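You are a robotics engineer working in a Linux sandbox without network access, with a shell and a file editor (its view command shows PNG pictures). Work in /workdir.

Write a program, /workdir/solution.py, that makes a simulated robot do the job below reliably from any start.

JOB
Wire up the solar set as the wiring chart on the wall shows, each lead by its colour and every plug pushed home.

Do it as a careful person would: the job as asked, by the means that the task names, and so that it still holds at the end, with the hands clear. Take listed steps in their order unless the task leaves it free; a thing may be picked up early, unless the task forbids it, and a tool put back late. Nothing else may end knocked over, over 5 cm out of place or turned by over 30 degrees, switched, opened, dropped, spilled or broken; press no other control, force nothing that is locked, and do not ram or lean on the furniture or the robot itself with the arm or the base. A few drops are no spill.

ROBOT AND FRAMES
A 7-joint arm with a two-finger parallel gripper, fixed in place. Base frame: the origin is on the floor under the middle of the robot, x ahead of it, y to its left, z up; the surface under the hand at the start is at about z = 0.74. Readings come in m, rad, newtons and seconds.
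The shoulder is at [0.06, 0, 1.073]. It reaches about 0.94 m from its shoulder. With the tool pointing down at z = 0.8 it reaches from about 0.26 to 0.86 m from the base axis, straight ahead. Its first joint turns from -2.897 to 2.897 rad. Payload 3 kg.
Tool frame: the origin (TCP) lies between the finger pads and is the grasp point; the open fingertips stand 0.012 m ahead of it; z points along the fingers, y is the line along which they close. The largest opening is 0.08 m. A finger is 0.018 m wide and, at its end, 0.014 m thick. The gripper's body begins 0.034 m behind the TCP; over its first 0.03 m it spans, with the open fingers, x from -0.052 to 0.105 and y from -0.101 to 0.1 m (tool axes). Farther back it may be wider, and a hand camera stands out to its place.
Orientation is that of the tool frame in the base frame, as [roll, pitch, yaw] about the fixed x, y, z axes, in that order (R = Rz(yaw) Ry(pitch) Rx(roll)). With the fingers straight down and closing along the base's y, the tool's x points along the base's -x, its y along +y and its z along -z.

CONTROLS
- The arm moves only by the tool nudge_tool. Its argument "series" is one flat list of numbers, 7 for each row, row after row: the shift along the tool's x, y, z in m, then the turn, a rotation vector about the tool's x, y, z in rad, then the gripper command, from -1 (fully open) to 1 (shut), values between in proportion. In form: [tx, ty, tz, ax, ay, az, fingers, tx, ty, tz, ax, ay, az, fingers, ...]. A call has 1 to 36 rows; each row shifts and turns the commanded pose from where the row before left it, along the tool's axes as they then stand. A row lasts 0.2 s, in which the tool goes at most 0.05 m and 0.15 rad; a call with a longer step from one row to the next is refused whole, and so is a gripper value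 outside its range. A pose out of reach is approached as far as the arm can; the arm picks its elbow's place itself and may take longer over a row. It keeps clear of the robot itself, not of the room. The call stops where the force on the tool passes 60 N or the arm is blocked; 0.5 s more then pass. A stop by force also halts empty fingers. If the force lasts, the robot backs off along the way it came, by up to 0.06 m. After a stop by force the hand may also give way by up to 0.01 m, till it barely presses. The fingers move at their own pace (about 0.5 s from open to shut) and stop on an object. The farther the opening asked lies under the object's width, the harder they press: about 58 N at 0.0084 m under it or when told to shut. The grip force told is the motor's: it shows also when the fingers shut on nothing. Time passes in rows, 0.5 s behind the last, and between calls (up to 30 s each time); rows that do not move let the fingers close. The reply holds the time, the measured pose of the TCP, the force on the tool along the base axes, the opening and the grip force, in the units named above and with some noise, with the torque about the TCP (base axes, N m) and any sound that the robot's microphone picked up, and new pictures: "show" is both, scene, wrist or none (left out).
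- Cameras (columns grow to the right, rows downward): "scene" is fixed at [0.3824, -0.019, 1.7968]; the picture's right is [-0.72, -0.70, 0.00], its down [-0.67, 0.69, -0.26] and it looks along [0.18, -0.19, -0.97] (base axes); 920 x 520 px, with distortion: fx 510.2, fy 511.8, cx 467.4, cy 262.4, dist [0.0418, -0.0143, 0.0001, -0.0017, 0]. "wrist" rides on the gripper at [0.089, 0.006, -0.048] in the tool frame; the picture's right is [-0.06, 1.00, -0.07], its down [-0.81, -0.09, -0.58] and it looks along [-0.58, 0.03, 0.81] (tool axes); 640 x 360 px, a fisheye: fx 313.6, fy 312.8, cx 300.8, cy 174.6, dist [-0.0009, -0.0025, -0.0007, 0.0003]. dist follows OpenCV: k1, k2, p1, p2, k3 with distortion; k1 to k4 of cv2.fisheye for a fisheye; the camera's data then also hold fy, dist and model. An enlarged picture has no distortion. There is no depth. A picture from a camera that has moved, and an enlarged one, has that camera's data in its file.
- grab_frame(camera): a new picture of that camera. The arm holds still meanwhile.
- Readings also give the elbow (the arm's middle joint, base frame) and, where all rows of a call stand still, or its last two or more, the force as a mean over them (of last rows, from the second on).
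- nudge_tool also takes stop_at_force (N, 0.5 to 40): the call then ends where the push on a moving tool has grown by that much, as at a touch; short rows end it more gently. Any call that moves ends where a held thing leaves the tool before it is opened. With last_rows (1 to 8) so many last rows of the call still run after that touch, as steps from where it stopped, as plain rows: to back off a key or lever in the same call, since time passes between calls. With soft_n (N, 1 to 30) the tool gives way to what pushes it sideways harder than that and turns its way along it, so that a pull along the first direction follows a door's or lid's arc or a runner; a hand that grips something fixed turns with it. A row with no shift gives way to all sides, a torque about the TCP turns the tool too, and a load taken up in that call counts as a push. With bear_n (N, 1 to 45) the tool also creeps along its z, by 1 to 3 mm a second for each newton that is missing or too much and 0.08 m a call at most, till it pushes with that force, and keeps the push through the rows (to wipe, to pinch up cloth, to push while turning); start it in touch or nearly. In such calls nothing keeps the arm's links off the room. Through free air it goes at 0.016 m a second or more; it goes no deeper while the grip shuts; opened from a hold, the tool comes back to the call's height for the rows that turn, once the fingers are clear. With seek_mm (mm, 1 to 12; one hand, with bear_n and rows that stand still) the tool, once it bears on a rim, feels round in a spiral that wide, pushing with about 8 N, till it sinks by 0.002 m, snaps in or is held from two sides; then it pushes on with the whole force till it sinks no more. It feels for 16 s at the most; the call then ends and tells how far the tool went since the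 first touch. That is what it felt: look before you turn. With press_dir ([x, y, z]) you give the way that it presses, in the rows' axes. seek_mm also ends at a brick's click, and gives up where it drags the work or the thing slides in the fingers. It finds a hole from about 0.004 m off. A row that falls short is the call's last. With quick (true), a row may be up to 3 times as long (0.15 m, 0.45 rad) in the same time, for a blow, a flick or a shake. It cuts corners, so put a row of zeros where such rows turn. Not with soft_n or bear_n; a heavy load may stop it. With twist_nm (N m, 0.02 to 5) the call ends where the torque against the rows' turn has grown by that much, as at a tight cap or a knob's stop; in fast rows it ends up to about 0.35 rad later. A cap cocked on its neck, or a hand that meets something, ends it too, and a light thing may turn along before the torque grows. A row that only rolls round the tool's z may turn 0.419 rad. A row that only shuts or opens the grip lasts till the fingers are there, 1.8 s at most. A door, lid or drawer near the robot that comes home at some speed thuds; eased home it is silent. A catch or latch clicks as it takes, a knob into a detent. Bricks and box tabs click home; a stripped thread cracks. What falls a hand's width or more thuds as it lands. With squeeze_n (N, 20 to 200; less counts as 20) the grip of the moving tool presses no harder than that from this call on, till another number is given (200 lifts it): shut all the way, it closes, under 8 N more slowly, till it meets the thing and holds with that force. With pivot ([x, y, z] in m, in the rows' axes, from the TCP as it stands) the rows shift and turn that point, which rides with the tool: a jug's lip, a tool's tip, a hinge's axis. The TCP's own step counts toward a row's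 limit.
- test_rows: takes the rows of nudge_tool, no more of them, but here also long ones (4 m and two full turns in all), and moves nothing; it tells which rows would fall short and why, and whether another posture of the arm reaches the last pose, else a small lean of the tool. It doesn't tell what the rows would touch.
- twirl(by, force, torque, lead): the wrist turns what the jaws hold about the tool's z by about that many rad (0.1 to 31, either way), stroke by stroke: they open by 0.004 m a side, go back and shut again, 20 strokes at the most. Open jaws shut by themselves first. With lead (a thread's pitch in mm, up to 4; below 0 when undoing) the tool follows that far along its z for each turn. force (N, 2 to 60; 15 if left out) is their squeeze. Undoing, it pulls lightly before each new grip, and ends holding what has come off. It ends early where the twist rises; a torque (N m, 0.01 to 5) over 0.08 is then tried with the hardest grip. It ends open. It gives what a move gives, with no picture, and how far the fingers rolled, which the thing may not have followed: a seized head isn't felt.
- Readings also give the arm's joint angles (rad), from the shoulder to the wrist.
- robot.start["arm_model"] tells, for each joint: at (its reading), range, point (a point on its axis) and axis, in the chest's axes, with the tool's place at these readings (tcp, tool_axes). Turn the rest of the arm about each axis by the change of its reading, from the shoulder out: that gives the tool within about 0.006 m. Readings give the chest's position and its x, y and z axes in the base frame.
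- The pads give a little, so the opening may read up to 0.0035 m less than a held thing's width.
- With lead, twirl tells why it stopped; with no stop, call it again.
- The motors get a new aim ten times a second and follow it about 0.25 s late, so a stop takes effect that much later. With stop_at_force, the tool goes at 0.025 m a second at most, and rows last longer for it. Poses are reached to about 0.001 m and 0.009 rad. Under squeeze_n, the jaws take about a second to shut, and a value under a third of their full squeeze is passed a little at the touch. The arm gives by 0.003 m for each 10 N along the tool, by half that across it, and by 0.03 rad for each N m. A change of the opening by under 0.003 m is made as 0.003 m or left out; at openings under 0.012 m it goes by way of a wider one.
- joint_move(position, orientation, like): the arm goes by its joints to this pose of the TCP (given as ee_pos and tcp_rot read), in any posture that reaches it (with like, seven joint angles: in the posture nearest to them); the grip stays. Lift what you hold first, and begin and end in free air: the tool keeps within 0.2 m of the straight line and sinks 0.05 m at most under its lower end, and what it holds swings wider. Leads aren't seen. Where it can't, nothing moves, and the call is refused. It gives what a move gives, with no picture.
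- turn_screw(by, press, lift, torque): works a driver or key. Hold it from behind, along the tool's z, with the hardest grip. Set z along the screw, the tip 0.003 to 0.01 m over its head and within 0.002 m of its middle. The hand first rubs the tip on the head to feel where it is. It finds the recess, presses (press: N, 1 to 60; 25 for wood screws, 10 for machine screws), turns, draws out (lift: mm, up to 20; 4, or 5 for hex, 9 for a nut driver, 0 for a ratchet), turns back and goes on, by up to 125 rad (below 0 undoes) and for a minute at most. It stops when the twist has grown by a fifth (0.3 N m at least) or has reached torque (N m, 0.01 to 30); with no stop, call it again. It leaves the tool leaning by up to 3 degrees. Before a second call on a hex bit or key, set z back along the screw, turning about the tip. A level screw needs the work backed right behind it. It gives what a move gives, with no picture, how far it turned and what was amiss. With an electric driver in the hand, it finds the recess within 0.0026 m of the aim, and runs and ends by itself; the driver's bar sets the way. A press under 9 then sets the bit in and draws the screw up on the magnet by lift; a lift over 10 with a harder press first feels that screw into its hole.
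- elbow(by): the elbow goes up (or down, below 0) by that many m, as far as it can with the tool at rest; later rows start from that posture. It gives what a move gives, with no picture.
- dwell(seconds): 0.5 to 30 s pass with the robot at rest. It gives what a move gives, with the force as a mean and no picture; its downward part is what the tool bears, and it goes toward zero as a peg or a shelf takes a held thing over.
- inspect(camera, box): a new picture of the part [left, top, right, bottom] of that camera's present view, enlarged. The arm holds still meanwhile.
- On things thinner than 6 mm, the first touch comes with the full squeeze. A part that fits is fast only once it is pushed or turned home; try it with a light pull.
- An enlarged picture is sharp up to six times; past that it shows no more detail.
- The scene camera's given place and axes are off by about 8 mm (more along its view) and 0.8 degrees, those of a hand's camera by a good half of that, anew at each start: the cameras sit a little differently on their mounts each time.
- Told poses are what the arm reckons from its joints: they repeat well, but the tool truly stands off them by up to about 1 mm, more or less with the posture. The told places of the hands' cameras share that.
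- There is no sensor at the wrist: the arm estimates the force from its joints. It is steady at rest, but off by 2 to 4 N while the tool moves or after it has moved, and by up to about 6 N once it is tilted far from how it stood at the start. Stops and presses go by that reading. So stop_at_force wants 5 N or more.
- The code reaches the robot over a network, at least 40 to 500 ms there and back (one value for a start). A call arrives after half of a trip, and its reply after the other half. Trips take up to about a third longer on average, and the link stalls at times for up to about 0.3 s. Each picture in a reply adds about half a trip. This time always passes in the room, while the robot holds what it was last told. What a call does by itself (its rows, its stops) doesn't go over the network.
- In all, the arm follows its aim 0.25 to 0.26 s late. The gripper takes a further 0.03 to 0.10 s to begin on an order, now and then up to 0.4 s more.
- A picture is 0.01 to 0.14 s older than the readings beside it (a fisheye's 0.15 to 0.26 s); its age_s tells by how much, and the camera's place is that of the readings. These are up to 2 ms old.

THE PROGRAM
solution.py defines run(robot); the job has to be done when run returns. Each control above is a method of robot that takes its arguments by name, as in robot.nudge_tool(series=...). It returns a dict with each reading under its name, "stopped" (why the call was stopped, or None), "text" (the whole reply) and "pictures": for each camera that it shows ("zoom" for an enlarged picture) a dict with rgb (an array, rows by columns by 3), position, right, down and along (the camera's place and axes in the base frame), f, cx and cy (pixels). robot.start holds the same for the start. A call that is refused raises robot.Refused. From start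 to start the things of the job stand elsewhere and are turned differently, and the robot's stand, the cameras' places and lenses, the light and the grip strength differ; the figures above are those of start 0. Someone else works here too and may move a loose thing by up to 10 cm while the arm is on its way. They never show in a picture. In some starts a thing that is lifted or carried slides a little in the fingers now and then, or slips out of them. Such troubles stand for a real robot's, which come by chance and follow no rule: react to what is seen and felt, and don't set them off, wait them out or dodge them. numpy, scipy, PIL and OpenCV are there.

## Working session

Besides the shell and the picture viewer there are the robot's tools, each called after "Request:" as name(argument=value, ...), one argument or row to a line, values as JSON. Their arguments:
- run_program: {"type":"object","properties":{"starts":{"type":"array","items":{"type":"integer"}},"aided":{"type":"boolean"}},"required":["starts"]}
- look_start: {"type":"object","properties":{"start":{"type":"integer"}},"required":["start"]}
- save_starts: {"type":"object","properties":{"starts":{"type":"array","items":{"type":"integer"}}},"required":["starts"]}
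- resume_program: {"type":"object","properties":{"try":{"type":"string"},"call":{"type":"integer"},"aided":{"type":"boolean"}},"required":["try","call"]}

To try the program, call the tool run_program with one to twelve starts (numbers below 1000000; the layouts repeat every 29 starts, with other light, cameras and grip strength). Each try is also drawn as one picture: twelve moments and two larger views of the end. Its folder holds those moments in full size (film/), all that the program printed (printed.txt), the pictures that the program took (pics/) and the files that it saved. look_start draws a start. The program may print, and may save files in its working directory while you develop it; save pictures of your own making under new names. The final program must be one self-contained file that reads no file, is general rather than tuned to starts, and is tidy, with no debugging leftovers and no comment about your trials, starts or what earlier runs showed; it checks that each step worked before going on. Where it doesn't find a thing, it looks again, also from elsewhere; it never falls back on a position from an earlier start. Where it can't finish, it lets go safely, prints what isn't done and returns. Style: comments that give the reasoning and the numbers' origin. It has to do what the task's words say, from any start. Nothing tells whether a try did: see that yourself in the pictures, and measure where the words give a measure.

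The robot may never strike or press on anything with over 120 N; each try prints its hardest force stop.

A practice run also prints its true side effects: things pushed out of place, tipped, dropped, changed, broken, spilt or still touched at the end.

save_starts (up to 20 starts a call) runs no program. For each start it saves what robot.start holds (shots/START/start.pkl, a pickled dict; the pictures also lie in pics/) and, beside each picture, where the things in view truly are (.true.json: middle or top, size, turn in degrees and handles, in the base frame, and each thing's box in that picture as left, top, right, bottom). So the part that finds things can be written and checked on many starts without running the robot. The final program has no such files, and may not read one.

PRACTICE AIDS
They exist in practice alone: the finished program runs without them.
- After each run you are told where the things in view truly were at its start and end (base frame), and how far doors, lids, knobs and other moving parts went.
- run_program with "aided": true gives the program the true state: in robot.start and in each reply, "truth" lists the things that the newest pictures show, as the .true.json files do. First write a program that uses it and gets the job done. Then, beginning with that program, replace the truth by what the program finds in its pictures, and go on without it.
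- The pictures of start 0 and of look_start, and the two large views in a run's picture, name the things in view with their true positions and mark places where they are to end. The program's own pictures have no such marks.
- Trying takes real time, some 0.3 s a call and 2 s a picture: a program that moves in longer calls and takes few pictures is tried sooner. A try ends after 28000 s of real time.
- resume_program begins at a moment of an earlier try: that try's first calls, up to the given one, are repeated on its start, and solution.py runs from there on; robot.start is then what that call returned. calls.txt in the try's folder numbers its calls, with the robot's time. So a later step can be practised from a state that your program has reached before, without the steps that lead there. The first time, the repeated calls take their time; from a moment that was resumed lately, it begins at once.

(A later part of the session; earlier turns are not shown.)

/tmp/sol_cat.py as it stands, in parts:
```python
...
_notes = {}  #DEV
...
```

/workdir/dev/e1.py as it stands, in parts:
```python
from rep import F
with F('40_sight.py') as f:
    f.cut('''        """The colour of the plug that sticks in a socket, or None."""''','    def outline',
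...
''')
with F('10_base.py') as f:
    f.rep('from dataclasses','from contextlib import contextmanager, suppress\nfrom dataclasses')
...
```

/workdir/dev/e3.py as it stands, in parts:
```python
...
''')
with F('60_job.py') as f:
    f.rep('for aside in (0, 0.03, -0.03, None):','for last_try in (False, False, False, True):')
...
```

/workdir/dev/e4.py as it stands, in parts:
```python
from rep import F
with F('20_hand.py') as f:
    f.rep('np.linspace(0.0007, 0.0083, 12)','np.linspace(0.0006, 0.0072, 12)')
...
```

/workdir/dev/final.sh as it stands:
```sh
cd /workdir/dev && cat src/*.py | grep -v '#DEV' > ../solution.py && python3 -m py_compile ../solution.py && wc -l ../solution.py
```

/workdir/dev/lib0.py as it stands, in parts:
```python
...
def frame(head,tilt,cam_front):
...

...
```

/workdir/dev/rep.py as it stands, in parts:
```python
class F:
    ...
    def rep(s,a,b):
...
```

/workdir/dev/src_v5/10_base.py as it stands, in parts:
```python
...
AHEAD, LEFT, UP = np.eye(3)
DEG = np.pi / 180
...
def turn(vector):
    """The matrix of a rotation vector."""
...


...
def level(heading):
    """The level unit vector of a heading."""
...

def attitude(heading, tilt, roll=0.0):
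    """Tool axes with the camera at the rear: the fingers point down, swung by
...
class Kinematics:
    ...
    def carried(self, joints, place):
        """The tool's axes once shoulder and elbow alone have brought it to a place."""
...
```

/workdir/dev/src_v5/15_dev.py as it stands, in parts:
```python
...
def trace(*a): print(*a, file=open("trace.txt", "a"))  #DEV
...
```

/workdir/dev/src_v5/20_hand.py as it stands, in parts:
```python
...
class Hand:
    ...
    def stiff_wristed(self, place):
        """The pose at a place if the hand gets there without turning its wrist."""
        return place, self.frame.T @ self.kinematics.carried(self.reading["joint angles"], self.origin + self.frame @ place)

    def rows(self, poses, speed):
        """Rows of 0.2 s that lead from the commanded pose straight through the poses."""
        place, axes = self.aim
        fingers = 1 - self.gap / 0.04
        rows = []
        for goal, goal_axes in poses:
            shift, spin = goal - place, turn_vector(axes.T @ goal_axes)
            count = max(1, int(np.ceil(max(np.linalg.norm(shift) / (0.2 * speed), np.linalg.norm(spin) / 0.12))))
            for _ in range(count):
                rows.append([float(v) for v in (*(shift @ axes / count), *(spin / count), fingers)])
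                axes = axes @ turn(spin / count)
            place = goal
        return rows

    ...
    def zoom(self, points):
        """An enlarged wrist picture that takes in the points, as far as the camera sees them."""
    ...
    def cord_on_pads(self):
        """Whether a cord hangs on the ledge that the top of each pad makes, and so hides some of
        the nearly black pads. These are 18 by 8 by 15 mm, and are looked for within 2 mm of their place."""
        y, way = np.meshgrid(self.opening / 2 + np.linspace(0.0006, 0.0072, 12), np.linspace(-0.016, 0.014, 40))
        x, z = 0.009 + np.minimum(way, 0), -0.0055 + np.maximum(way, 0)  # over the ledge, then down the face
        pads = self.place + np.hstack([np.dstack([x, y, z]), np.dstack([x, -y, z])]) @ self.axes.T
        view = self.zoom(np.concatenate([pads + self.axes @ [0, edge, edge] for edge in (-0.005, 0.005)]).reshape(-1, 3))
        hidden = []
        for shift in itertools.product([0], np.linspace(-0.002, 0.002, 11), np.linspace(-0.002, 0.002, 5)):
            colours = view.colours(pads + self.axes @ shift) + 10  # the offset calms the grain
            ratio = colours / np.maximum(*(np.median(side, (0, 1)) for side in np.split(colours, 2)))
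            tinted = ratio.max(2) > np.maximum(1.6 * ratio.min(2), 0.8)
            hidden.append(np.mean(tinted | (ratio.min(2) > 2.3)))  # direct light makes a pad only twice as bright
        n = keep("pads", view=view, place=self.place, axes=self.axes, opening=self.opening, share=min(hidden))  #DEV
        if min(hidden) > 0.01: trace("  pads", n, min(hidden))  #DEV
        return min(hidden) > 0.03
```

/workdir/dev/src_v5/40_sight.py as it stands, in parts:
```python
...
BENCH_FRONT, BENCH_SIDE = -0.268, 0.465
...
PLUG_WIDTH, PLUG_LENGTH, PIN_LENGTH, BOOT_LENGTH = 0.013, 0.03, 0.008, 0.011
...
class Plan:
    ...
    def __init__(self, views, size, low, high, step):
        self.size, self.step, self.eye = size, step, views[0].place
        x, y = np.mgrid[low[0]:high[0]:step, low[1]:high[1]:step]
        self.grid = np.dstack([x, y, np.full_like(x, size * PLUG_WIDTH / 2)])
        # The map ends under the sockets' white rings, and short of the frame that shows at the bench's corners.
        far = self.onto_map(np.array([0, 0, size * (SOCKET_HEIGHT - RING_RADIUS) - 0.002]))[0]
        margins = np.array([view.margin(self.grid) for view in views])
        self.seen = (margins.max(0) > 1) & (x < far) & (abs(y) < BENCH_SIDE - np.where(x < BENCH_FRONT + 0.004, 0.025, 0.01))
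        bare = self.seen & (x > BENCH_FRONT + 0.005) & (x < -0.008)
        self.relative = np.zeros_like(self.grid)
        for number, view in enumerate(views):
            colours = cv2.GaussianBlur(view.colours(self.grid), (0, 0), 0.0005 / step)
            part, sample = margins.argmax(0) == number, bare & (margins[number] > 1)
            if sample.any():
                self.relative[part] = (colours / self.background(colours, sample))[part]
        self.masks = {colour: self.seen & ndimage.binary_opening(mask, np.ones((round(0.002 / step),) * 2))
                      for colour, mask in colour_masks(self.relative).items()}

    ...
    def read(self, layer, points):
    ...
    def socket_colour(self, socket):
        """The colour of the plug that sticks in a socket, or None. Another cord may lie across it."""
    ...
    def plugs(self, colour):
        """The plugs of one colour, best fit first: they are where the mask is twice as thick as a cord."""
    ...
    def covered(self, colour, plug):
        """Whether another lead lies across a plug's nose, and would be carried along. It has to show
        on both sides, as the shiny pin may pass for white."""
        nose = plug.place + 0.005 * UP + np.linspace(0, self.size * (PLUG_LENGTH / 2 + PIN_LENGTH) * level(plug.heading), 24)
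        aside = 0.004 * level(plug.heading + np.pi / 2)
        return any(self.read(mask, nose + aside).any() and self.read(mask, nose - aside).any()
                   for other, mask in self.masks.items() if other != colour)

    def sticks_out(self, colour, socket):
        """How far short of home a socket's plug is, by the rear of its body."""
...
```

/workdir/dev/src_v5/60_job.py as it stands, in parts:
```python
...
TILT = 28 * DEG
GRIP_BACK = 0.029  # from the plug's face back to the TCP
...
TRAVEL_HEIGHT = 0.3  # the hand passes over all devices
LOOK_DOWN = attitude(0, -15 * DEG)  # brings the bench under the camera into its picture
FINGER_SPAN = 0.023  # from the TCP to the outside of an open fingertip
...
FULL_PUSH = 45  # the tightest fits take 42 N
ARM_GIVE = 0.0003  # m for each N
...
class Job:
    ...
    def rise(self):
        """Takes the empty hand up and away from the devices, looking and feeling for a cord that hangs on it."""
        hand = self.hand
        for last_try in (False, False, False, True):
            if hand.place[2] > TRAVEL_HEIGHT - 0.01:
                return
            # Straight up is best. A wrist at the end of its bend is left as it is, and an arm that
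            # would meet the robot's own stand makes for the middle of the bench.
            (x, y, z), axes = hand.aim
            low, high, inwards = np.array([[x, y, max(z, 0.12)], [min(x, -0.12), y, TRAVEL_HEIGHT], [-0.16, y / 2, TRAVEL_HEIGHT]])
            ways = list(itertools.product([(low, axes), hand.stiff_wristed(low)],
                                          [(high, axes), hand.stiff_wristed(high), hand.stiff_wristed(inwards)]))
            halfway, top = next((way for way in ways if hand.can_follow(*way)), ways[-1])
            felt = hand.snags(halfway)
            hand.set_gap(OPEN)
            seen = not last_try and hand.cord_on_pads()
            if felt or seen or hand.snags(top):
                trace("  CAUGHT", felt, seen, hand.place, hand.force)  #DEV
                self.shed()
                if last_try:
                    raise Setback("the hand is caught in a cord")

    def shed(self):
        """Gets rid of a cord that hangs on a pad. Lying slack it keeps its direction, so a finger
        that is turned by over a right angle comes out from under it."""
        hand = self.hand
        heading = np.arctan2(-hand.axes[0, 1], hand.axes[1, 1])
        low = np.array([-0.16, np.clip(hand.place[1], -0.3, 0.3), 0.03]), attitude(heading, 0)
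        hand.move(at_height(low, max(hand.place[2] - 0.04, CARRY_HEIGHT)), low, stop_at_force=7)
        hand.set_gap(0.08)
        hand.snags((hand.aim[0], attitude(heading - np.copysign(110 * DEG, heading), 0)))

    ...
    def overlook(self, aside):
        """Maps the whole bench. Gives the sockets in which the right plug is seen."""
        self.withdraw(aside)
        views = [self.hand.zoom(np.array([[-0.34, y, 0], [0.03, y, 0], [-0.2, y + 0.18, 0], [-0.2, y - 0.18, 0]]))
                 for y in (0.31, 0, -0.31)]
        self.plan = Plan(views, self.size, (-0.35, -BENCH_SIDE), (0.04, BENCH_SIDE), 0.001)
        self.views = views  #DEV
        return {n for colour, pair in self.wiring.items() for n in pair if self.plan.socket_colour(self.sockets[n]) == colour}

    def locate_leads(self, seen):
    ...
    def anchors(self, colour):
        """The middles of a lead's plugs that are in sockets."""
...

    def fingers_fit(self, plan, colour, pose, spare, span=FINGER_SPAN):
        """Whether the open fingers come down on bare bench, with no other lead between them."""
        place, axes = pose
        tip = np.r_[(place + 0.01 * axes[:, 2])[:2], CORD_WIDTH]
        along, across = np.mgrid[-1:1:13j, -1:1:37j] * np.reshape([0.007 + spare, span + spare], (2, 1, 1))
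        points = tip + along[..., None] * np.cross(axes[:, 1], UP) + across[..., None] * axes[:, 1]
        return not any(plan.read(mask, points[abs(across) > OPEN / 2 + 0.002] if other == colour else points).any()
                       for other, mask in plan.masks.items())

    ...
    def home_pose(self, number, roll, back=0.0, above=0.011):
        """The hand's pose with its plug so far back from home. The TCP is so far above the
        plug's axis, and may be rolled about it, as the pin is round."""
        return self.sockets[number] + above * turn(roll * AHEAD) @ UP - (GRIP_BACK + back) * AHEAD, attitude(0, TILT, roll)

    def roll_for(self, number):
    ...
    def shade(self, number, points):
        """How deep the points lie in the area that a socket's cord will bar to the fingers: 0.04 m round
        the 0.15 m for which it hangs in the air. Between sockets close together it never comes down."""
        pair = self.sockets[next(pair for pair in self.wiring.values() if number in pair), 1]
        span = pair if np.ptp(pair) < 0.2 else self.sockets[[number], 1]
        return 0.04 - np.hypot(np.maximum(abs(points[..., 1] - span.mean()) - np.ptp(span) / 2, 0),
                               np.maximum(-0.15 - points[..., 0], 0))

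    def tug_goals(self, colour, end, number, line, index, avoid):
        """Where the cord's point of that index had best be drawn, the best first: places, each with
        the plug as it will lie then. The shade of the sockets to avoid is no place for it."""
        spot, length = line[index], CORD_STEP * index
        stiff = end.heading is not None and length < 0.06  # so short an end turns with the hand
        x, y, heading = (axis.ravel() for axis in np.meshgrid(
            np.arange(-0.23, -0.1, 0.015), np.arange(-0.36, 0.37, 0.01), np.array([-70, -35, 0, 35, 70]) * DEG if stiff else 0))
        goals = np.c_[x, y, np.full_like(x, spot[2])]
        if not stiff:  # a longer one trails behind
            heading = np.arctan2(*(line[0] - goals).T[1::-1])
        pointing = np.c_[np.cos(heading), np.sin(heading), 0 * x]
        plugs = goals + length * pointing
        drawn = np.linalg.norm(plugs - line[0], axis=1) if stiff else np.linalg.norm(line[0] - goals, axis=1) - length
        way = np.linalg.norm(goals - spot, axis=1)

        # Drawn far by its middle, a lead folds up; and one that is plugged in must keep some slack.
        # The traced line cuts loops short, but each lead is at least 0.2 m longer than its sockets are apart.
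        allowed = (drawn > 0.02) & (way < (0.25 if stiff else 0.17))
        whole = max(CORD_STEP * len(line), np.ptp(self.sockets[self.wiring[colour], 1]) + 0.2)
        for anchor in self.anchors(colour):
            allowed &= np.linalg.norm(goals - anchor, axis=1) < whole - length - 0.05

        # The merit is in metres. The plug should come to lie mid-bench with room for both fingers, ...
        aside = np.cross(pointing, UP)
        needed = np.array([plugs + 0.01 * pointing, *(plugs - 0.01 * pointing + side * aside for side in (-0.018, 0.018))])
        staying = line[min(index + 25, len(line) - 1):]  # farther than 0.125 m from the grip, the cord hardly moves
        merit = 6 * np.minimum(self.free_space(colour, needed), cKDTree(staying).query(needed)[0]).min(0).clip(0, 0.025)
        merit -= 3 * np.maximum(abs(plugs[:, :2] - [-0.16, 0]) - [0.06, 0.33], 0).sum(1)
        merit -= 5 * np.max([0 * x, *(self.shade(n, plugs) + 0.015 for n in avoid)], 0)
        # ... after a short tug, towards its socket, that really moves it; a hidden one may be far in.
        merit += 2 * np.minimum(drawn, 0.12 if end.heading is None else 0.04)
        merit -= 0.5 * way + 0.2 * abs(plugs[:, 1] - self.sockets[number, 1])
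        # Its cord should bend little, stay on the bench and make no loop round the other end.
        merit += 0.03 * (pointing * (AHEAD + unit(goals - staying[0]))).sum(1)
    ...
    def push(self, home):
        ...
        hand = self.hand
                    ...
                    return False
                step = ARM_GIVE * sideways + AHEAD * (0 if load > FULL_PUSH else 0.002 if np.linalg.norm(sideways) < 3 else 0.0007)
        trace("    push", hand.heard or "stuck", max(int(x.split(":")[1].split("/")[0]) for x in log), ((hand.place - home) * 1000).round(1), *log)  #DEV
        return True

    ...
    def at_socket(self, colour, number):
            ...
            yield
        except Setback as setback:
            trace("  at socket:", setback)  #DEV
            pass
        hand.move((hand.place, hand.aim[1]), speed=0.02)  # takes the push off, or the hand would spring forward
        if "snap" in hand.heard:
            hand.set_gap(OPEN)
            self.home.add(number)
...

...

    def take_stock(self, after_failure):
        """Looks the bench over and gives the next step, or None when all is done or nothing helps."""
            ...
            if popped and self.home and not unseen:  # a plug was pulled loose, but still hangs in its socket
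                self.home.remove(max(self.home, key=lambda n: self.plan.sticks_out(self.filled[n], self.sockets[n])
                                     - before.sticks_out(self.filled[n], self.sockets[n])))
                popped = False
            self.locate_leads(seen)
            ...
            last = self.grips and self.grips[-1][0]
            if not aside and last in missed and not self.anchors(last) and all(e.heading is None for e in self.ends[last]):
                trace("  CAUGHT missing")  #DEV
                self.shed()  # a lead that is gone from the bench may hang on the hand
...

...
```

```bash
cd /workdir/dev; cat > e.py <<'EOF'
from rep import F
with F('10_base.py') as f:
    f.s='''"""Wires up the solar set as the chart on the wall shows.

The scene camera finds the bench roughly. The wrist camera then surveys the eight sockets, which
also calibrates it, and reads the chart. From there on the program repeats one cycle: map the
bench from above, do the one most useful step, take the hand clear. A step either plugs an end in,
or first draws it out to where it can be taken. A plug counts as home once it has been heard to
snap in, and for as long as it is seen in its socket.

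Lengths are in metres and forces in newtons. Poses are pairs of place and axes in the bench frame:
x points into the sockets from the plane of their faces, y to the left from the controller's
middle, and z up from the bench top.
"""
'''+f.s
with F('20_hand.py') as f:
    f.rep('''        return place, self.frame.T @ self.kinematics.carried(self.reading["joint angles"], self.origin + self.frame @ place)
''','''        axes = self.kinematics.carried(self.reading["joint angles"], self.origin + self.frame @ place)
        return place, self.frame.T @ axes
''')
    f.rep('''        view = self.zoom(np.concatenate([pads + self.axes @ [0, edge, edge] for edge in (-0.005, 0.005)]).reshape(-1, 3))
''','''        view = self.zoom(np.reshape([pads + self.axes @ [0, edge, edge] for edge in (-0.005, 0.005)], (-1, 3)))
''')
    f.rep('''        """Rows of 0.2 s that lead from the commanded pose straight through the poses."""
''','''        """Rows of 0.2 s that lead from the commanded pose straight through the poses.
        Each turns by 0.12 rad at most, a fifth under the limit."""
''')
with F('40_sight.py') as f:
    f.rep('''        self.seen = (margins.max(0) > 1) & (x < far) & (abs(y) < BENCH_SIDE - np.where(x < BENCH_FRONT + 0.004, 0.025, 0.01))
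''','''        side = BENCH_SIDE - np.where(x < BENCH_FRONT + 0.004, 0.025, 0.01)
        self.seen = (margins.max(0) > 1) & (x < far) & (abs(y) < side)
''')
    f.rep('''        nose = plug.place + 0.005 * UP + np.linspace(0, self.size * (PLUG_LENGTH / 2 + PIN_LENGTH) * level(plug.heading), 24)
''','''        to_tip = self.size * (PLUG_LENGTH / 2 + PIN_LENGTH) * level(plug.heading)
        nose = plug.place + 0.005 * UP + np.linspace(0, to_tip, 24)
''')
with F('60_job.py') as f:
    f.rep('''            low, high, inwards = np.array([[x, y, max(z, 0.12)], [min(x, -0.12), y, TRAVEL_HEIGHT], [-0.16, y / 2, TRAVEL_HEIGHT]])
''','''            low = np.array([x, y, max(z, 0.12)])
            high, inwards = np.array([[min(x, -0.12), y, TRAVEL_HEIGHT], [MID_BENCH, y / 2, TRAVEL_HEIGHT]])
''')
    f.rep('''        low = np.array([-0.16, np.clip(''','''        low = np.array([MID_BENCH, np.clip(''')
    f.rep('''abs(plugs[:, :2] - [-0.16, 0])''','''abs(plugs[:, :2] - [MID_BENCH, 0])''')
    f.rep('''LOOK_DOWN = ''','''MID_BENCH = -0.16  # at this x the hand, 0.21 m across, can turn every way clear of the plugs in their sockets
LOOK_DOWN = ''')
    f.rep('''        return {n for colour, pair in self.wiring.items() for n in pair if self.plan.socket_colour(self.sockets[n]) == colour}
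''','''        return {n for n, socket in enumerate(self.sockets) if self.plan.socket_colour(socket) == self.colour_for(n)}

    def colour_for(self, number):
        return next(colour for colour, pair in self.wiring.items() if number in pair)
''')
    f.rep('''        pair = self.sockets[next(pair for pair in self.wiring.values() if number in pair), 1]
''','''        pair = self.sockets[self.wiring[self.colour_for(number)], 1]
''')
    f.rep('''        return self.sockets[number] + above * turn(roll * AHEAD) @ UP - (GRIP_BACK + back) * AHEAD, attitude(0, TILT, roll)
''','''        place = self.sockets[number] + above * turn(roll * AHEAD) @ UP - (GRIP_BACK + back) * AHEAD
        return place, attitude(0, TILT, roll)
''')
    f.rep('''        x, y, heading = (axis.ravel() for axis in np.meshgrid(
            np.arange(-0.23, -0.1, 0.015), np.arange(-0.36, 0.37, 0.01), np.array([-70, -35, 0, 35, 70]) * DEG if stiff else 0))
''','''        headings = np.array([-70, -35, 0, 35, 70]) * DEG if stiff else 0
        x, y, heading = (axis.ravel() for axis in np.meshgrid(
            np.arange(-0.23, -0.1, 0.015), np.arange(-0.36, 0.37, 0.01), headings))
''')
    f.rep('''        aside = np.cross(pointing, UP)
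        needed = np.array([plugs + 0.01 * pointing, *(plugs - 0.01 * pointing + side * aside for side in (-0.018, 0.018))])
''','''        ahead, aside = 0.01 * pointing, 0.018 * np.cross(pointing, UP)
        needed = plugs + np.array([ahead, -ahead - aside, -ahead + aside])
''')
    f.rep('''                step = ARM_GIVE * sideways + AHEAD * (0 if load > FULL_PUSH else 0.002 if np.linalg.norm(sideways) < 3 else 0.0007)
''','''                advance = 0.002 if np.linalg.norm(sideways) < 3 else 0.0007  # slower while the pin binds
                step = ARM_GIVE * sideways + advance * AHEAD * (load <= FULL_PUSH)
''')
    f.rep('''        try:
            yield
        except Setback as setback:
            trace("  at socket:", setback)  #DEV
            pass
''','''        with suppress(Setback):
            yield
            _notes["ok"] = 1  #DEV
        _notes.pop("ok", 0) or trace("  at socket: setback", hand.opening, hand.reading["stopped"])  #DEV
''')
    f.rep('''            except Setback as setback:
                trace("  SETBACK", setback,''','''            except Setback:
                trace("  SETBACK", __import__("sys").exc_info()[1],''')
    f.rep('''    def take_stock(self, after_failure):''','''    def loosened(self, before):
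        """The socket whose plug has come out the farthest since an earlier map."""
        def drawn(number):
            plug = self.colour_for(number), self.sockets[number]
            return self.plan.sticks_out(*plug) - (before.sticks_out(*plug) if number in self.filled else 0)

        return max(self.home, key=drawn)

    def vanished(self, colour):
        """Whether neither of a lead's plugs is to be seen."""
        return not self.anchors(colour) and all(end.heading is None for end in self.ends[colour])

    def take_stock(self, after_failure):''')
    f.rep('''                self.home.remove(max(self.home, key=lambda n: self.plan.sticks_out(self.filled[n], self.sockets[n])
                                     - before.sticks_out(self.filled[n], self.sockets[n])))
''','''                self.home.remove(self.loosened(before))
''')
    f.rep('''            if not aside and last in missed and not self.anchors(last) and all(e.heading is None for e in self.ends[last]):
''','''            if not aside and last in missed and self.vanished(last):
''')
EOF
python3 e.py; sh final.sh; awk 'length > 120 {print FNR": "$0}' ../solution.py
cat > lint.py <<'EOF'
import ast,re,collections
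s=open('/workdir/solution.py').read(); t=ast.parse(s)
loads=collections.Counter(n.id for n in ast.walk(t) if isinstance(n,ast.Name) and isinstance(n.ctx,ast.Load))
attrs=collections.Counter(n.attr for n in ast.walk(t) if isinstance(n,ast.Attribute) and isinstance(n.ctx,ast.Load))
for n in ast.walk(t):
    if isinstance(n,(ast.FunctionDef,ast.ClassDef)) and not loads[n.name]+attrs[n.name] and not n.name.startswith('__'): print('unused def',n.name)
    if isinstance(n,(ast.Import,ast.ImportFrom)):
        for a in n.names:
            if not loads[a.asname or a.name]: print('unused import',a.name)
    if isinstance(n,ast.Attribute) and isinstance(n.ctx,ast.Store) and not attrs[n.attr]: print('unused attr',n.attr)
    if isinstance(n,ast.FunctionDef):
        l={x.id for x in ast.walk(n) if isinstance(x,ast.Name) and isinstance(x.ctx,ast.Load)}
        st={x.id for x in ast.walk(n) if isinstance(x,ast.Name) and isinstance(x.ctx,ast.Store)}|{a.arg for a in n.args.args}
        for v in st-l-{'_','self'}: print('unused local',n.name,v)
        if n.args.args and n.args.args[0].arg=='self' and 'self' not in l: print('no self',n.name)
for n in t.body:
    if isinstance(n,ast.Assign):
        for x in ast.walk(n.targets[0]):
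            if isinstance(x,ast.Name) and not loads[x.id]: print('unused const',x.id)
import builtins
defined={n.id for n in ast.walk(t) if isinstance(n,ast.Name) and isinstance(n.ctx,ast.Store)}|{n.name for n in ast.walk(t) if isinstance(n,(ast.FunctionDef,ast.ClassDef))}|{n.arg for n in ast.walk(t) if isinstance(n,ast.arg)}|{a.asname or a.name for n in ast.walk(t) if isinstance(n,(ast.Import,ast.ImportFrom)) for a in n.names}|set(dir(builtins))|{n.name for n in ast.walk(t) if isinstance(n,ast.ExceptHandler)}
print('undefined',set(loads)-defined)
EOF
python3 lint.py; sh build.sh
```

```text
1362 ../solution.py
unused def run
no self fingers_fit
undefined set()
1417 ../solution.py
```

```bash
cd /workdir/dev; cat > e.py <<'EOF'
from rep import F
with F('60_job.py') as f:
    f.rep('''    def fingers_fit(self, plan,''','''    @staticmethod
    def fingers_fit(plan,''')
EOF
python3 e.py; sh build.sh
```

```text
1418 ../solution.py
```

Request:
run_program(
  starts=[261,269,273,275,277,280,281,282,283,284,285,287],
)

```text
start 261: the program ran to its end; ended at 995 s after 515 calls; force stops 0; side effects: none; picture: runs/037_start261/film.png
truly, at the start (base frame, m): yellow lead middle [0.425, 0.013, 0.742]; yellow plug middle [0.476, 0.2, 0.746], turned -96.0 degrees; yellow plug middle [0.582, -0.084, 0.746], turned -52.0 degrees; red lead middle [0.482, -0.334, 0.742]; red plug middle [0.512, -0.544, 0.746], turned -129.0 degrees; red plug middle [0.668, -0.255, 0.746], turned -113.0 degrees; white lead middle [0.545, -0.458, 0.742]; white plug middle [0.579, -0.343, 0.746], turned -74.0 degrees; white plug middle [0.636, -0.484, 0.746], turned -17.0 degrees; green lead middle [0.467, 0.003, 0.742]; green plug middle [0.531, -0.014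, 0.746], turned -17.0 degrees; green plug middle [0.528, 0.12, 0.746], turned -43.0 degrees
truly, at the end (base frame, m): yellow lead middle [0.488, 0.021, 0.752]; yellow plug middle [0.601, 0.176, 0.778], turned -84.0 degrees; yellow plug middle [0.63, -0.088, 0.778], turned -83.0 degrees; red lead middle [0.533, -0.364, 0.752]; red plug middle [0.675, -0.48, 0.778], turned -83.0 degrees; red plug middle [0.645, -0.216, 0.779], turned -84.0 degrees; white lead middle [0.542, -0.062, 0.764]; white plug middle [0.618, 0.022, 0.778], turned -83.0 degrees; white plug middle [0.635, -0.13, 0.779], turned -84.0 degrees; green lead middle [0.564, -0.251, 0.764]; green plug middle [0.657, -0.326, 0.779], turned -83.0 degrees; green plug middle [0.64, -0.173, 0.779], turned -84.0 degrees
All eight plugs are home.

start 269: the program ran to its end; ended at 835 s after 526 calls; force stops 0; side effects: none; picture: runs/037_start269/film.png
truly, at the start (base frame, m): yellow lead middle [0.422, 0.358, 0.739]; yellow plug middle [0.282, 0.571, 0.743], turned 10.0 degrees; yellow plug middle [0.606, 0.364, 0.743], turned -22.0 degrees; red lead middle [0.698, 0.129, 0.739]; red plug middle [0.898, 0.143, 0.743], turned -51.0 degrees; red plug middle [0.669, 0.287, 0.743], turned -56.0 degrees; white lead middle [0.734, 0.097, 0.741]; white plug middle [0.67, 0.209, 0.743], turned 11.0 degrees; white plug middle [0.84, 0.148, 0.743], turned -17.0 degrees; green lead middle [0.406, 0.466, 0.739]; green plug middle [0.532, 0.406, 0.743], turned -79.0 degrees; green plug middle [0.407, 0.609, 0.743], turned -35.0 degrees; camping cup middle [0.021, 0.573, 0.776], turned -69.0 degrees; camping cup middle [0.074, 0.676, 0.776], turned -45.0 degrees; camping cup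 middle [0.177, 0.74, 0.776], turned -85.0 degrees
truly, at the end (base frame, m): yellow lead middle [0.447, 0.463, 0.75]; yellow plug middle [0.439, 0.652, 0.775], turned -45.0 degrees; yellow plug middle [0.626, 0.463, 0.775], turned -44.0 degrees; red lead middle [0.723, 0.19, 0.75]; red plug middle [0.904, 0.184, 0.776], turned -45.0 degrees; red plug middle [0.717, 0.372, 0.775], turned -45.0 degrees; white lead middle [0.537, 0.43, 0.761]; white plug middle [0.547, 0.541, 0.776], turned -45.0 degrees; white plug middle [0.656, 0.432, 0.776], turned -44.0 degrees; green lead middle [0.68, 0.287, 0.762]; green plug middle [0.795, 0.293, 0.775], turned -45.0 degrees; green plug middle [0.686, 0.402, 0.775], turned -45.0 degrees
All eight plugs are home.

start 273: the program ran to its end; ended at 1000 s after 581 calls; force stops 0; side effects: none; picture: runs/037_start273/film.png
truly, at the start (base frame, m): yellow lead middle [0.484, 0.078, 0.733]; yellow plug middle [0.586, 0.241, 0.737], turned -106.0 degrees; yellow plug middle [0.609, -0.073, 0.737], turned -78.0 degrees; red lead middle [0.443, -0.353, 0.721]; red plug middle [0.613, -0.546, 0.737], turned -114.0 degrees; red plug middle [0.464, -0.144, 0.738], turned -65.0 degrees; white lead middle [0.503, -0.425, 0.733]; white plug middle [0.521, -0.293, 0.737], turned -56.0 degrees; white plug middle [0.621, -0.491, 0.737], turned -70.0 degrees; green lead middle [0.511, 0.021, 0.733]; green plug middle [0.583, -0.05, 0.737], turned -73.0 degrees; green plug middle [0.607, 0.107, 0.737], turned -82.0 degrees
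truly, at the end (base frame, m): yellow lead middle [0.555, 0.001, 0.743]; yellow plug middle [0.676, 0.149, 0.768], turned -88.0 degrees; yellow plug middle [0.689, -0.119, 0.768], turned -87.0 degrees; red lead middle [0.576, -0.375, 0.744]; red plug middle [0.71, -0.51, 0.768], turned -87.0 degrees; red plug middle [0.694, -0.242, 0.768], turned -88.0 degrees; white lead middle [0.601, -0.085, 0.754]; white plug middle [0.682, -0.006, 0.768], turned -87.0 degrees; white plug middle [0.69, -0.16, 0.768], turned -88.0 degrees; green lead middle [0.612, -0.281, 0.756]; green plug middle [0.702, -0.356, 0.768], turned -86.0 degrees; green plug middle [0.693, -0.201, 0.768], turned -87.0 degrees
All eight plugs are home.

start 275: the program ran to its end; ended at 720 s after 444 calls; force stops 0; side effects: none; picture: runs/037_start275/film.png
truly, at the start (base frame, m): yellow lead middle [0.298, 0.401, 0.745]; yellow plug middle [0.206, 0.608, 0.749], turned -14.0 degrees; yellow plug middle [0.478, 0.413, 0.748], turned -10.0 degrees; red lead middle [0.569, 0.224, 0.746]; red plug middle [0.745, 0.224, 0.748], turned -20.0 degrees; red plug middle [0.531, 0.421, 0.748], turned -43.0 degrees; white lead middle [0.596, 0.212, 0.745]; white plug middle [0.569, 0.359, 0.748], turned -15.0 degrees; white plug middle [0.709, 0.191, 0.748], turned -36.0 degrees; green lead middle [0.243, 0.502, 0.745]; green plug middle [0.374, 0.484, 0.748], turned -72.0 degrees; green plug middle [0.27, 0.558, 0.748], turned -109.0 degrees
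truly, at the end (base frame, m): yellow lead middle [0.278, 0.474, 0.755]; yellow plug middle [0.253, 0.659, 0.779], turned -39.0 degrees; yellow plug middle [0.46, 0.489, 0.779], turned -38.0 degrees; red lead middle [0.579, 0.233, 0.757]; red plug middle [0.767, 0.245, 0.779], turned -38.0 degrees; red plug middle [0.557, 0.412, 0.779], turned -39.0 degrees; white lead middle [0.377, 0.446, 0.766]; white plug middle [0.371, 0.559, 0.78], turned -39.0 degrees; white plug middle [0.493, 0.464, 0.78], turned -39.0 degrees; green lead middle [0.534, 0.322, 0.765]; green plug middle [0.645, 0.341, 0.78], turned -39.0 degrees; green plug middle [0.524, 0.438, 0.78], turned -40.0 degrees
All eight plugs are home.

start 277: the program ran to its end; ended at 1085 s after 563 calls; force stops 0; side effects: none; picture: runs/037_start277/film.png
truly, at the start (base frame, m): yellow lead middle [0.354, 0.398, 0.752]; yellow plug middle [0.223, 0.591, 0.756], turned -1.0 degrees; yellow plug middle [0.555, 0.427, 0.756], turned -46.0 degrees; red lead middle [0.705, 0.193, 0.752]; red plug middle [0.929, 0.127, 0.756], turned -79.0 degrees; red plug middle [0.682, 0.388, 0.756], turned -53.0 degrees; white lead middle [0.705, 0.177, 0.755]; white plug middle [0.701, 0.246, 0.756], turned -72.0 degrees; white plug middle [0.839, 0.199, 0.756], turned -49.0 degrees; green lead middle [0.373, 0.545, 0.753]; green plug middle [0.497, 0.55, 0.756], turned -39.0 degrees; green plug middle [0.354, 0.667, 0.756], turned -39.0 degrees
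truly, at the end (base frame, m): yellow lead middle [0.413, 0.473, 0.762]; yellow plug middle [0.382, 0.66, 0.787], turned -41.0 degrees; yellow plug middle [0.585, 0.487, 0.787], turned -40.0 degrees; red lead middle [0.702, 0.225, 0.763]; red plug middle [0.886, 0.234, 0.788], turned -40.0 degrees; red plug middle [0.681, 0.405, 0.787], turned -40.0 degrees; white lead middle [0.505, 0.448, 0.774]; white plug middle [0.5, 0.559, 0.788], turned -40.0 degrees; white plug middle [0.618, 0.46, 0.788], turned -39.0 degrees; green lead middle [0.653, 0.317, 0.775]; green plug middle [0.768, 0.334, 0.788], turned -40.0 degrees; green plug middle [0.649, 0.432, 0.788], turned -40.0 degrees
All eight plugs are home.

start 280: the program ran to its end; ended at 122 s after 99 calls; force stops 0; side effects: none; picture: runs/037_start280/film.png
truly, at the start (base frame, m): yellow lead middle [0.314, 0.447, 0.739]; yellow plug middle [0.303, 0.698, 0.743], turned -21.0 degrees; yellow plug middle [0.469, 0.379, 0.743], turned -35.0 degrees; red lead middle [0.568, 0.097, 0.723]; red plug middle [0.768, 0.086, 0.743], turned -40.0 degrees; red plug middle [0.522, 0.292, 0.744], turned -40.0 degrees; white lead middle [0.625, 0.149, 0.739]; white plug middle [0.616, 0.292, 0.743], turned -39.0 degrees; white plug middle [0.753, 0.1, 0.743], turned -60.0 degrees; green lead middle [0.357, 0.463, 0.739]; green plug middle [0.472, 0.456, 0.743], turned -38.0 degrees; green plug middle [0.351, 0.6, 0.743], turned -35.0 degrees
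truly, at the end (base frame, m): yellow lead middle [0.314, 0.447, 0.739]; yellow plug middle [0.303, 0.698, 0.743], turned -21.0 degrees; yellow plug middle [0.469, 0.379, 0.743], turned -35.0 degrees; red lead middle [0.568, 0.097, 0.723]; red plug middle [0.768, 0.086, 0.743], turned -40.0 degrees; red plug middle [0.522, 0.292, 0.744], turned -40.0 degrees; white lead middle [0.625, 0.149, 0.739]; white plug middle [0.616, 0.292, 0.743], turned -39.0 degrees; white plug middle [0.753, 0.1, 0.743], turned -60.0 degrees; green lead middle [0.357, 0.463, 0.739]; green plug middle [0.472, 0.456, 0.743], turned -38.0 degrees; green plug middle [0.351, 0.6, 0.743], turned -35.0 degrees; furred valve middle [0.885, -0.093, 0.749], turned -90.0 degrees; leaflet middle [1.105, -0.1, 0.867], turned -47.0 degrees; valve middle [0.783, -0.212, 0.749], turned -65.0 degrees
Had to stop: the sockets were not found.
Not done: no plug is home in the panel, the lamp, the controller's PANEL, the controller's LAMP, the controller's FAN, the controller's BATTERY, the fan, the battery.

start 281: the program ran to its end; ended at 1091 s after 580 calls; force stops 0; side effects: none; picture: runs/037_start281/film.png
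truly, at the start (base frame, m): yellow lead middle [0.278, 0.307, 0.728]; yellow plug middle [0.3, 0.515, 0.737], turned -64.0 degrees; yellow plug middle [0.437, 0.248, 0.737], turned -37.0 degrees; red lead middle [0.555, 0.02, 0.733]; red plug middle [0.755, -0.002, 0.737], turned -41.0 degrees; red plug middle [0.488, 0.225, 0.737], turned -35.0 degrees; white lead middle [0.57, 0.079, 0.733]; white plug middle [0.664, 0.128, 0.737], turned -93.0 degrees; white plug middle [0.658, 0.026, 0.737], turned -85.0 degrees; green lead middle [0.333, 0.354, 0.733]; green plug middle [0.431, 0.281, 0.737], turned -69.0 degrees; green plug middle [0.375, 0.491, 0.737], turned -53.0 degrees
truly, at the end (base frame, m): yellow lead middle [0.36, 0.394, 0.742]; yellow plug middle [0.363, 0.585, 0.768], turned -49.0 degrees; yellow plug middle [0.537, 0.382, 0.768], turned -48.0 degrees; red lead middle [0.607, 0.113, 0.744]; red plug middle [0.795, 0.086, 0.768], turned -49.0 degrees; red plug middle [0.62, 0.287, 0.768], turned -50.0 degrees; white lead middle [0.452, 0.352, 0.749]; white plug middle [0.464, 0.466, 0.769], turned -49.0 degrees; white plug middle [0.565, 0.351, 0.769], turned -49.0 degrees; green lead middle [0.579, 0.205, 0.755]; green plug middle [0.694, 0.203, 0.768], turned -48.0 degrees; green plug middle [0.593, 0.319, 0.769], turned -49.0 degrees
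All eight plugs are home.

start 282: the program ran to its end; ended at 990 s after 600 calls; force stops 0; side effects: none; picture: runs/037_start282/film.png
truly, at the start (base frame, m): yellow lead middle [0.291, 0.378, 0.738]; yellow plug middle [0.285, 0.613, 0.742], turned -43.0 degrees; yellow plug middle [0.454, 0.266, 0.742], turned -26.0 degrees; red lead middle [0.61, 0.078, 0.738]; red plug middle [0.822, -0.012, 0.742], turned -82.0 degrees; red plug middle [0.64, 0.242, 0.742], turned -72.0 degrees; white lead middle [0.626, 0.05, 0.74]; white plug middle [0.543, 0.149, 0.742], turned -16.0 degrees; white plug middle [0.74, 0.099, 0.742], turned -3.0 degrees; green lead middle [0.381, 0.365, 0.739]; green plug middle [0.453, 0.448, 0.742], turned 11.0 degrees; green plug middle [0.33, 0.447, 0.742], turned -30.0 degrees; camping cup middle [0.123, 0.653, 0.772], turned -61.0 degrees; camping cup middle [-0.051, 0.526, 0.772], turned -93.0 degrees; camping cup middle [0.017, 0.63, 0.772], turned -50.0 degrees
truly, at the end (base frame, m): yellow lead middle [0.363, 0.394, 0.748]; yellow plug middle [0.382, 0.575, 0.773], turned -51.0 degrees; yellow plug middle [0.551, 0.366, 0.773], turned -50.0 degrees; red lead middle [0.614, 0.094, 0.749]; red plug middle [0.801, 0.065, 0.773], turned -50.0 degrees; red plug middle [0.629, 0.272, 0.773], turned -51.0 degrees; white lead middle [0.46, 0.342, 0.759]; white plug middle [0.478, 0.453, 0.773], turned -51.0 degrees; white plug middle [0.577, 0.335, 0.773], turned -50.0 degrees; green lead middle [0.586, 0.191, 0.76]; green plug middle [0.702, 0.184, 0.773], turned -50.0 degrees; green plug middle [0.603, 0.303, 0.773], turned -52.0 degrees
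All eight plugs are home.

start 283: the program ran to its end; ended at 1016 s after 574 calls; force stops 0; side effects: none; picture: runs/037_start283/film.png
truly, at the start (base frame, m): yellow lead middle [0.44, -0.036, 0.751]; yellow plug middle [0.493, 0.154, 0.755], turned -89.0 degrees; yellow plug middle [0.601, -0.228, 0.755], turned -108.0 degrees; red lead middle [0.43, -0.454, 0.751]; red plug middle [0.522, -0.68, 0.755], turned -125.0 degrees; red plug middle [0.546, -0.269, 0.755], turned -81.0 degrees; white lead middle [0.533, -0.446, 0.751]; white plug middle [0.627, -0.345, 0.755], turned -92.0 degrees; white plug middle [0.586, -0.573, 0.755], turned -106.0 degrees; green lead middle [0.472, -0.028, 0.751]; green plug middle [0.56, -0.102, 0.755], turned -75.0 degrees; green plug middle [0.548, 0.079, 0.755], turned -75.0 degrees
truly, at the end (base frame, m): yellow lead middle [0.503, -0.058, 0.761]; yellow plug middle [0.631, 0.085, 0.788], turned -90.0 degrees; yellow plug middle [0.633, -0.18, 0.787], turned -89.0 degrees; red lead middle [0.508, -0.442, 0.761]; red plug middle [0.636, -0.575, 0.787], turned -89.0 degrees; red plug middle [0.634, -0.309, 0.787], turned -90.0 degrees; white lead middle [0.549, -0.156, 0.774]; white plug middle [0.632, -0.07, 0.787], turned -88.0 degrees; white plug middle [0.633, -0.223, 0.788], turned -89.0 degrees; green lead middle [0.547, -0.344, 0.773]; green plug middle [0.635, -0.42, 0.788], turned -89.0 degrees; green plug middle [0.633, -0.266, 0.786], turned -90.0 degrees
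All eight plugs are home.

start 284: the program ran to its end; ended at 799 s after 494 calls; force stops 0; side effects: none; picture: runs/037_start284/film.png
truly, at the start (base frame, m): yellow lead middle [0.313, 0.451, 0.745]; yellow plug middle [0.245, 0.603, 0.749], turned -81.0 degrees; yellow plug middle [0.529, 0.464, 0.749], turned -35.0 degrees; red lead middle [0.611, 0.094, 0.744]; red plug middle [0.816, 0.032, 0.749], turned -64.0 degrees; red plug middle [0.607, 0.297, 0.749], turned -37.0 degrees; white lead middle [0.723, 0.119, 0.745]; white plug middle [0.631, 0.23, 0.749], turned 5.0 degrees; white plug middle [0.837, 0.161, 0.749], turned -9.0 degrees; green lead middle [0.437, 0.522, 0.745]; green plug middle [0.562, 0.549, 0.749], turned -19.0 degrees; green plug middle [0.354, 0.642, 0.749], turned 5.0 degrees; valve middle [0.747, -0.198, 0.755], turned -11.0 degrees
truly, at the end (base frame, m): yellow lead middle [0.372, 0.455, 0.755]; yellow plug middle [0.36, 0.651, 0.781], turned -45.0 degrees; yellow plug middle [0.549, 0.465, 0.781], turned -44.0 degrees; red lead middle [0.642, 0.199, 0.756]; red plug middle [0.832, 0.189, 0.781], turned -44.0 degrees; red plug middle [0.641, 0.374, 0.781], turned -45.0 degrees; white lead middle [0.463, 0.428, 0.768]; white plug middle [0.47, 0.542, 0.781], turned -45.0 degrees; white plug middle [0.58, 0.435, 0.781], turned -43.0 degrees; green lead middle [0.6, 0.293, 0.77]; green plug middle [0.72, 0.297, 0.782], turned -45.0 degrees; green plug middle [0.61, 0.405, 0.782], turned -45.0 degrees
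All eight plugs are home.

start 285: the program ran to its end; ended at 1295 s after 633 calls; force stops 0; side effects: none; picture: runs/037_start285/film.png
truly, at the start (base frame, m): yellow lead middle [0.378, 0.254, 0.724]; yellow plug middle [0.342, 0.454, 0.738], turned -43.0 degrees; yellow plug middle [0.578, 0.235, 0.738], turned -42.0 degrees; red lead middle [0.64, 0.039, 0.734]; red plug middle [0.845, -0.036, 0.738], turned -70.0 degrees; red plug middle [0.613, 0.272, 0.738], turned -29.0 degrees; white lead middle [0.699, 0.066, 0.734]; white plug middle [0.707, 0.173, 0.738], turned -55.0 degrees; white plug middle [0.834, 0.052, 0.738], turned -59.0 degrees; green lead middle [0.401, 0.408, 0.734]; green plug middle [0.504, 0.327, 0.738], turned -99.0 degrees; green plug middle [0.471, 0.51, 0.738], turned -80.0 degrees
truly, at the end (base frame, m): yellow lead middle [0.417, 0.36, 0.746]; yellow plug middle [0.42, 0.546, 0.774], turned -48.0 degrees; yellow plug middle [0.598, 0.357, 0.774], turned -47.0 degrees; red lead middle [0.686, 0.071, 0.746]; red plug middle [0.869, 0.062, 0.774], turned -47.0 degrees; red plug middle [0.694, 0.253, 0.774], turned -48.0 degrees; white lead middle [0.511, 0.323, 0.758]; white plug middle [0.527, 0.433, 0.774], turned -48.0 degrees; white plug middle [0.63, 0.323, 0.774], turned -48.0 degrees; green lead middle [0.653, 0.169, 0.757]; green plug middle [0.765, 0.176, 0.774], turned -47.0 degrees; green plug middle [0.662, 0.288, 0.775], turned -47.0 degrees
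All eight plugs are home.

start 287: the program ran to its end; ended at 771 s after 486 calls; force stops 0; side effects: none; picture: runs/037_start287/film.png
truly, at the start (base frame, m): yellow lead middle [0.444, 0.004, 0.734]; yellow plug middle [0.536, 0.167, 0.738], turned -85.0 degrees; yellow plug middle [0.606, -0.135, 0.738], turned -97.0 degrees; red lead middle [0.45, -0.36, 0.736]; red plug middle [0.548, -0.501, 0.738], turned -71.0 degrees; red plug middle [0.587, -0.187, 0.738], turned -65.0 degrees; white lead middle [0.405, -0.378, 0.736]; white plug middle [0.503, -0.308, 0.739], turned -98.0 degrees; white plug middle [0.479, -0.449, 0.739], turned -83.0 degrees; green lead middle [0.458, 0.014, 0.734]; green plug middle [0.552, -0.063, 0.738], turned -101.0 degrees; green plug middle [0.544, 0.096, 0.738], turned -83.0 degrees
truly, at the end (base frame, m): yellow lead middle [0.498, 0.018, 0.746]; yellow plug middle [0.619, 0.165, 0.773], turned -88.0 degrees; yellow plug middle [0.63, -0.095, 0.773], turned -88.0 degrees; red lead middle [0.513, -0.349, 0.747]; red plug middle [0.642, -0.494, 0.773], turned -88.0 degrees; red plug middle [0.634, -0.234, 0.773], turned -88.0 degrees; white lead middle [0.541, -0.069, 0.757]; white plug middle [0.625, 0.01, 0.773], turned -87.0 degrees; white plug middle [0.63, -0.141, 0.773], turned -88.0 degrees; green lead middle [0.547, -0.268, 0.758]; green plug middle [0.637, -0.339, 0.773], turned -88.0 degrees; green plug middle [0.632, -0.188, 0.773], turned -88.0 degrees
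All eight plugs are home.
```

```bash
cd /workdir/dev; python3 summ.py 037 | cut -c1-260; cat ../runs/037_start280/trace.txt | cut -c1-250; grep -h "^survey" ../runs/03[3-7]*/trace.txt | cut -c1-60
```

```text
261 t=993 YWYWGRGR [0, 4, 1, 4, 0, 1, 0, 0] 
       y2'27 Ty1 y0'32 r7'25 Tr9 r5'22 Cg3 Cw1 g6'23 Tg1 g4'33 w1'28 Tw9 w3'26
269 t=835 YWYWGRGR [0, 1, 1, 3, 1, 1, 0, 1] 
       r7'20 r5'19 y0'17 Cg1 y2'24 Cw1 Cg1 g6'18 Tg1 g4'19 w1(OOR)[AS setback 0.0113 None]<k43 e plug did not go home>(OOR) w1'18 Tw9 w3'12
273 t=999 YWYWGRGR [1, 4, 0, 4, 0, 1, -1, -1] 
       r7'21 r5'19 Ty1h<k19 came down on something> Ty1h<k21 came down on something> Ty31 Ty1h y2'26 Ty19 Ty1 y0'13 Tw7 Cg1 g6'12 Tg1 g4'22 w1'13 Tw9 w3'15
275 t=720 YWYWGRGR [0, 5, 0, 3, 0, 0, -1, 0] 
       r7'15 r5'13 y0'14 y2'16 Cg1 Cw1 g6'13 Tg1 g4'14 w1'12 Tw7 w3'15
277 t=1084 YWYWGRGR [0, 3, 0, 2, 0, 1, -1, -1] 
       r5'12 Tr9 Tr1 r7'16 y2'17 y0~~~<k27  cannot follow the way> Ty1 y0'15 Cg3 w1'25 Tw7<k41 ingers missed the cord> Tw11 w3'15 Tg3 g6'17 Tg9 g4'10
280   
      
281 t=1089 YWYWGRGR [-1, 4, 1, 3, -1, 0, -1, 0] 
       y0'8 Cg5 Ty5 Ty1 Cg1 y2'8 r5'16 Tr3 r7'6 Cw1 g6'10 Tg1h g4'7 w1'9 Tw23<k53 ingers missed the cord> Tw27 Tw1h w3'9
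282 t=990 YWYWGRGR [-1, 4, 0, 3, -1, 0, -1, -1] 
       Tg11(STOP k11) Tg5(STOP k13) y2'14 Ty21 y0'22 Tr3 Cw1 r5'30 Tr11 r7'28 Cg1 w1'16 Tw9(STOP k45) Tw9 w3'25 g6'21 Tg7 g4'21
283 t=1015 YWYWGRGR [-1, 3, 1, 3, 2, 0, 0, 0] 
       Cw3 r5'14 Tr5<k17 ingers missed the cord> Tr11 r7'15 y2'17 Ty9(OOR) y0'16 Cg1 Cw1 Tg1 g6'16 Tg1 g4'17 w1'15 Tw9 w3'14
284 t=799 YWYWGRGR [-1, 4, 0, 4, -1, 1, -1, -1] 
       Tg13 y2'16 Ty17 y0'15 r5'14 Tr7 r7'14 Cg5 Cw1 g6'17 g4'18 w1'14 Tw9 w3'15
285 t=1292 YWYWGRGR [-1, 1, 1, 4, -1, 0, -1, -1] 
       Ty3 y0'19 Ty1h y2'24 r5'23 Tr1 r7'23 Cw1 Cg1 w1'21 Tw1 Cg1 Tw0h(CAUGHT k45) Tw5 Cg1 w3'21 g6'23 Tg9 g4'28
287 t=770 YWYWGRGR [-1, 4, 0, 5, 1, 0, 0, 0] 
       r7'18 r5'12 y0'9 Cg1 y2'15 Cg1 Cw1 g6'6 Tg1 g4'12 w1'8 Tw9(STOP k47) Tw0h w3'9
survey [4 4 3 2 5 1 4 4] 41 [ 0.5196 99.1792] [ -4.8295  -0.13    12.1917  10.514  -12.7817  11.3347]
survey [ 7  4  6  1 11  2  5  6] 58 [  0.4152 102.9296] [-4.3057 -1.7686 10.5017  5.292  -8.2272  4.3449]
  pads 31 0.026041666666666668
survey [4 6 6 9 8 7 7 6] 53 [0.1614 0.5453] [ 5.2395  1.2737
survey [ 5  6  9 10  8  7  7  5] 57 [0.1231 0.2945] [-6.9158
survey [4 5 7 8 6 4 5 4] 43 [0.1018 0.2964] [-4.8432 -1.3241
survey [5 5 8 9 8 5 6 5] 51 [0.1707 0.4047] [ 4.0184 -0.0031
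survey [ 4  6  9 10  8  8  7  5] 57 [0.1827 0.5635] [ 1.7941
survey [ 6  5  9 10  9  8  8  6] 61 [0.1185 0.4016] [-9.803 
survey [3 5 7 8 8 7 6 5] 49 [0.1157 0.334 ] [-0.5602 -7.1248
survey [4 4 8 9 8 8 6 5] 52 [0.1651 0.3805] [  2.2286   2.09
survey [4 6 7 8 7 6 6 4] 48 [0.1875 0.4069] [-4.1504  1.2708
survey [ 6  5 10 10  9  8  8  5] 61 [0.1896 0.4865] [-3.5842
survey [5 6 9 9 8 7 7 5] 56 [0.1409 0.4114] [ 3.5372 -2.4268
survey [5 4 9 9 8 6 6 6] 53 [0.174 0.775] [-2.807  -3.366  -
survey [5 5 8 9 8 5 6 5] 51 [0.1868 0.404 ] [-1.4808 -5.3787
survey [ 6  5 10 10  9  7  7  6] 60 [0.1595 0.361 ] [ 3.3521
survey [4 5 8 8 8 8 7 6] 54 [0.1591 0.5807] [ 7.2952  0.1013
survey [5 3 8 8 8 5 6 5] 48 [0.0943 0.2372] [-2.3275 -0.7429
survey [ 6  5  9 10  8  5  7  5] 55 [0.1844 0.4428] [  1.562
survey [ 6  6 10 10  9  7  7  5] 60 [0.1806 0.5914] [-3.3867
survey [ 4  6  7 10  7  6  6  5] 51 [0.1137 0.3189] [ -4.740
survey [5 5 9 9 8 6 5 4] 51 [0.103  0.3863] [-0.1069  4.7462
survey [3 2 5 7 6 6 4 4] 37 [0.1278 0.3504] [-10.1082  -1.15
survey [ 5  6  7 10  9  8  4  6] 55 [0.2202 0.461 ] [ 3.0169
survey [ 5  7 10 10  9  8  8  6] 63 [0.2119 0.6694] [  6.860
survey [ 5  6  9 10  9  8  7  5] 59 [0.2623 0.6456] [-1.5365
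survey [ 6  6 10 10  8  7  7  5] 59 [0.167  0.4904] [ 0.5477
survey [ 6  4  9 10  9  7  7  5] 57 [0.161  0.3425] [-4.0314
survey [ 6  6  9 10  9  8  8  6] 62 [0.1732 0.3726] [ 1.9329
survey [ 5  5  9 10  8  6  7  5] 55 [0.154  0.4384] [ 2.4902
survey [ 6  5  9 10  8  8  7  6] 59 [0.1841 0.5588] [ 0.9738
survey [4 4 3 2 5 1 4 4] 41 [ 0.5196 99.1792] [ -4.8295  -0.
survey [ 7  4  6  1 11  2  5  6] 58 [  0.4152 102.9296] [-4.
survey [ 6  6 10 10  8  8  7  6] 61 [0.1979 0.7674] [-1.5019
survey [5 6 8 8 8 7 6 5] 53 [0.1559 0.4381] [ 0.9687 -2.6081
survey [ 6  4 10 10  8  8  6  6] 58 [0.3127 0.8295] [ 4.7969
survey [5 6 9 9 8 7 7 5] 56 [0.1277 0.4524] [-4.1972 -1.1021
survey [ 5  6  6  9 10  8  8  6] 58 [0.1031 0.2223] [-1.9158
survey [ 5  6  9 10  7  7  7  5] 56 [0.1918 0.3707] [  3.143
```

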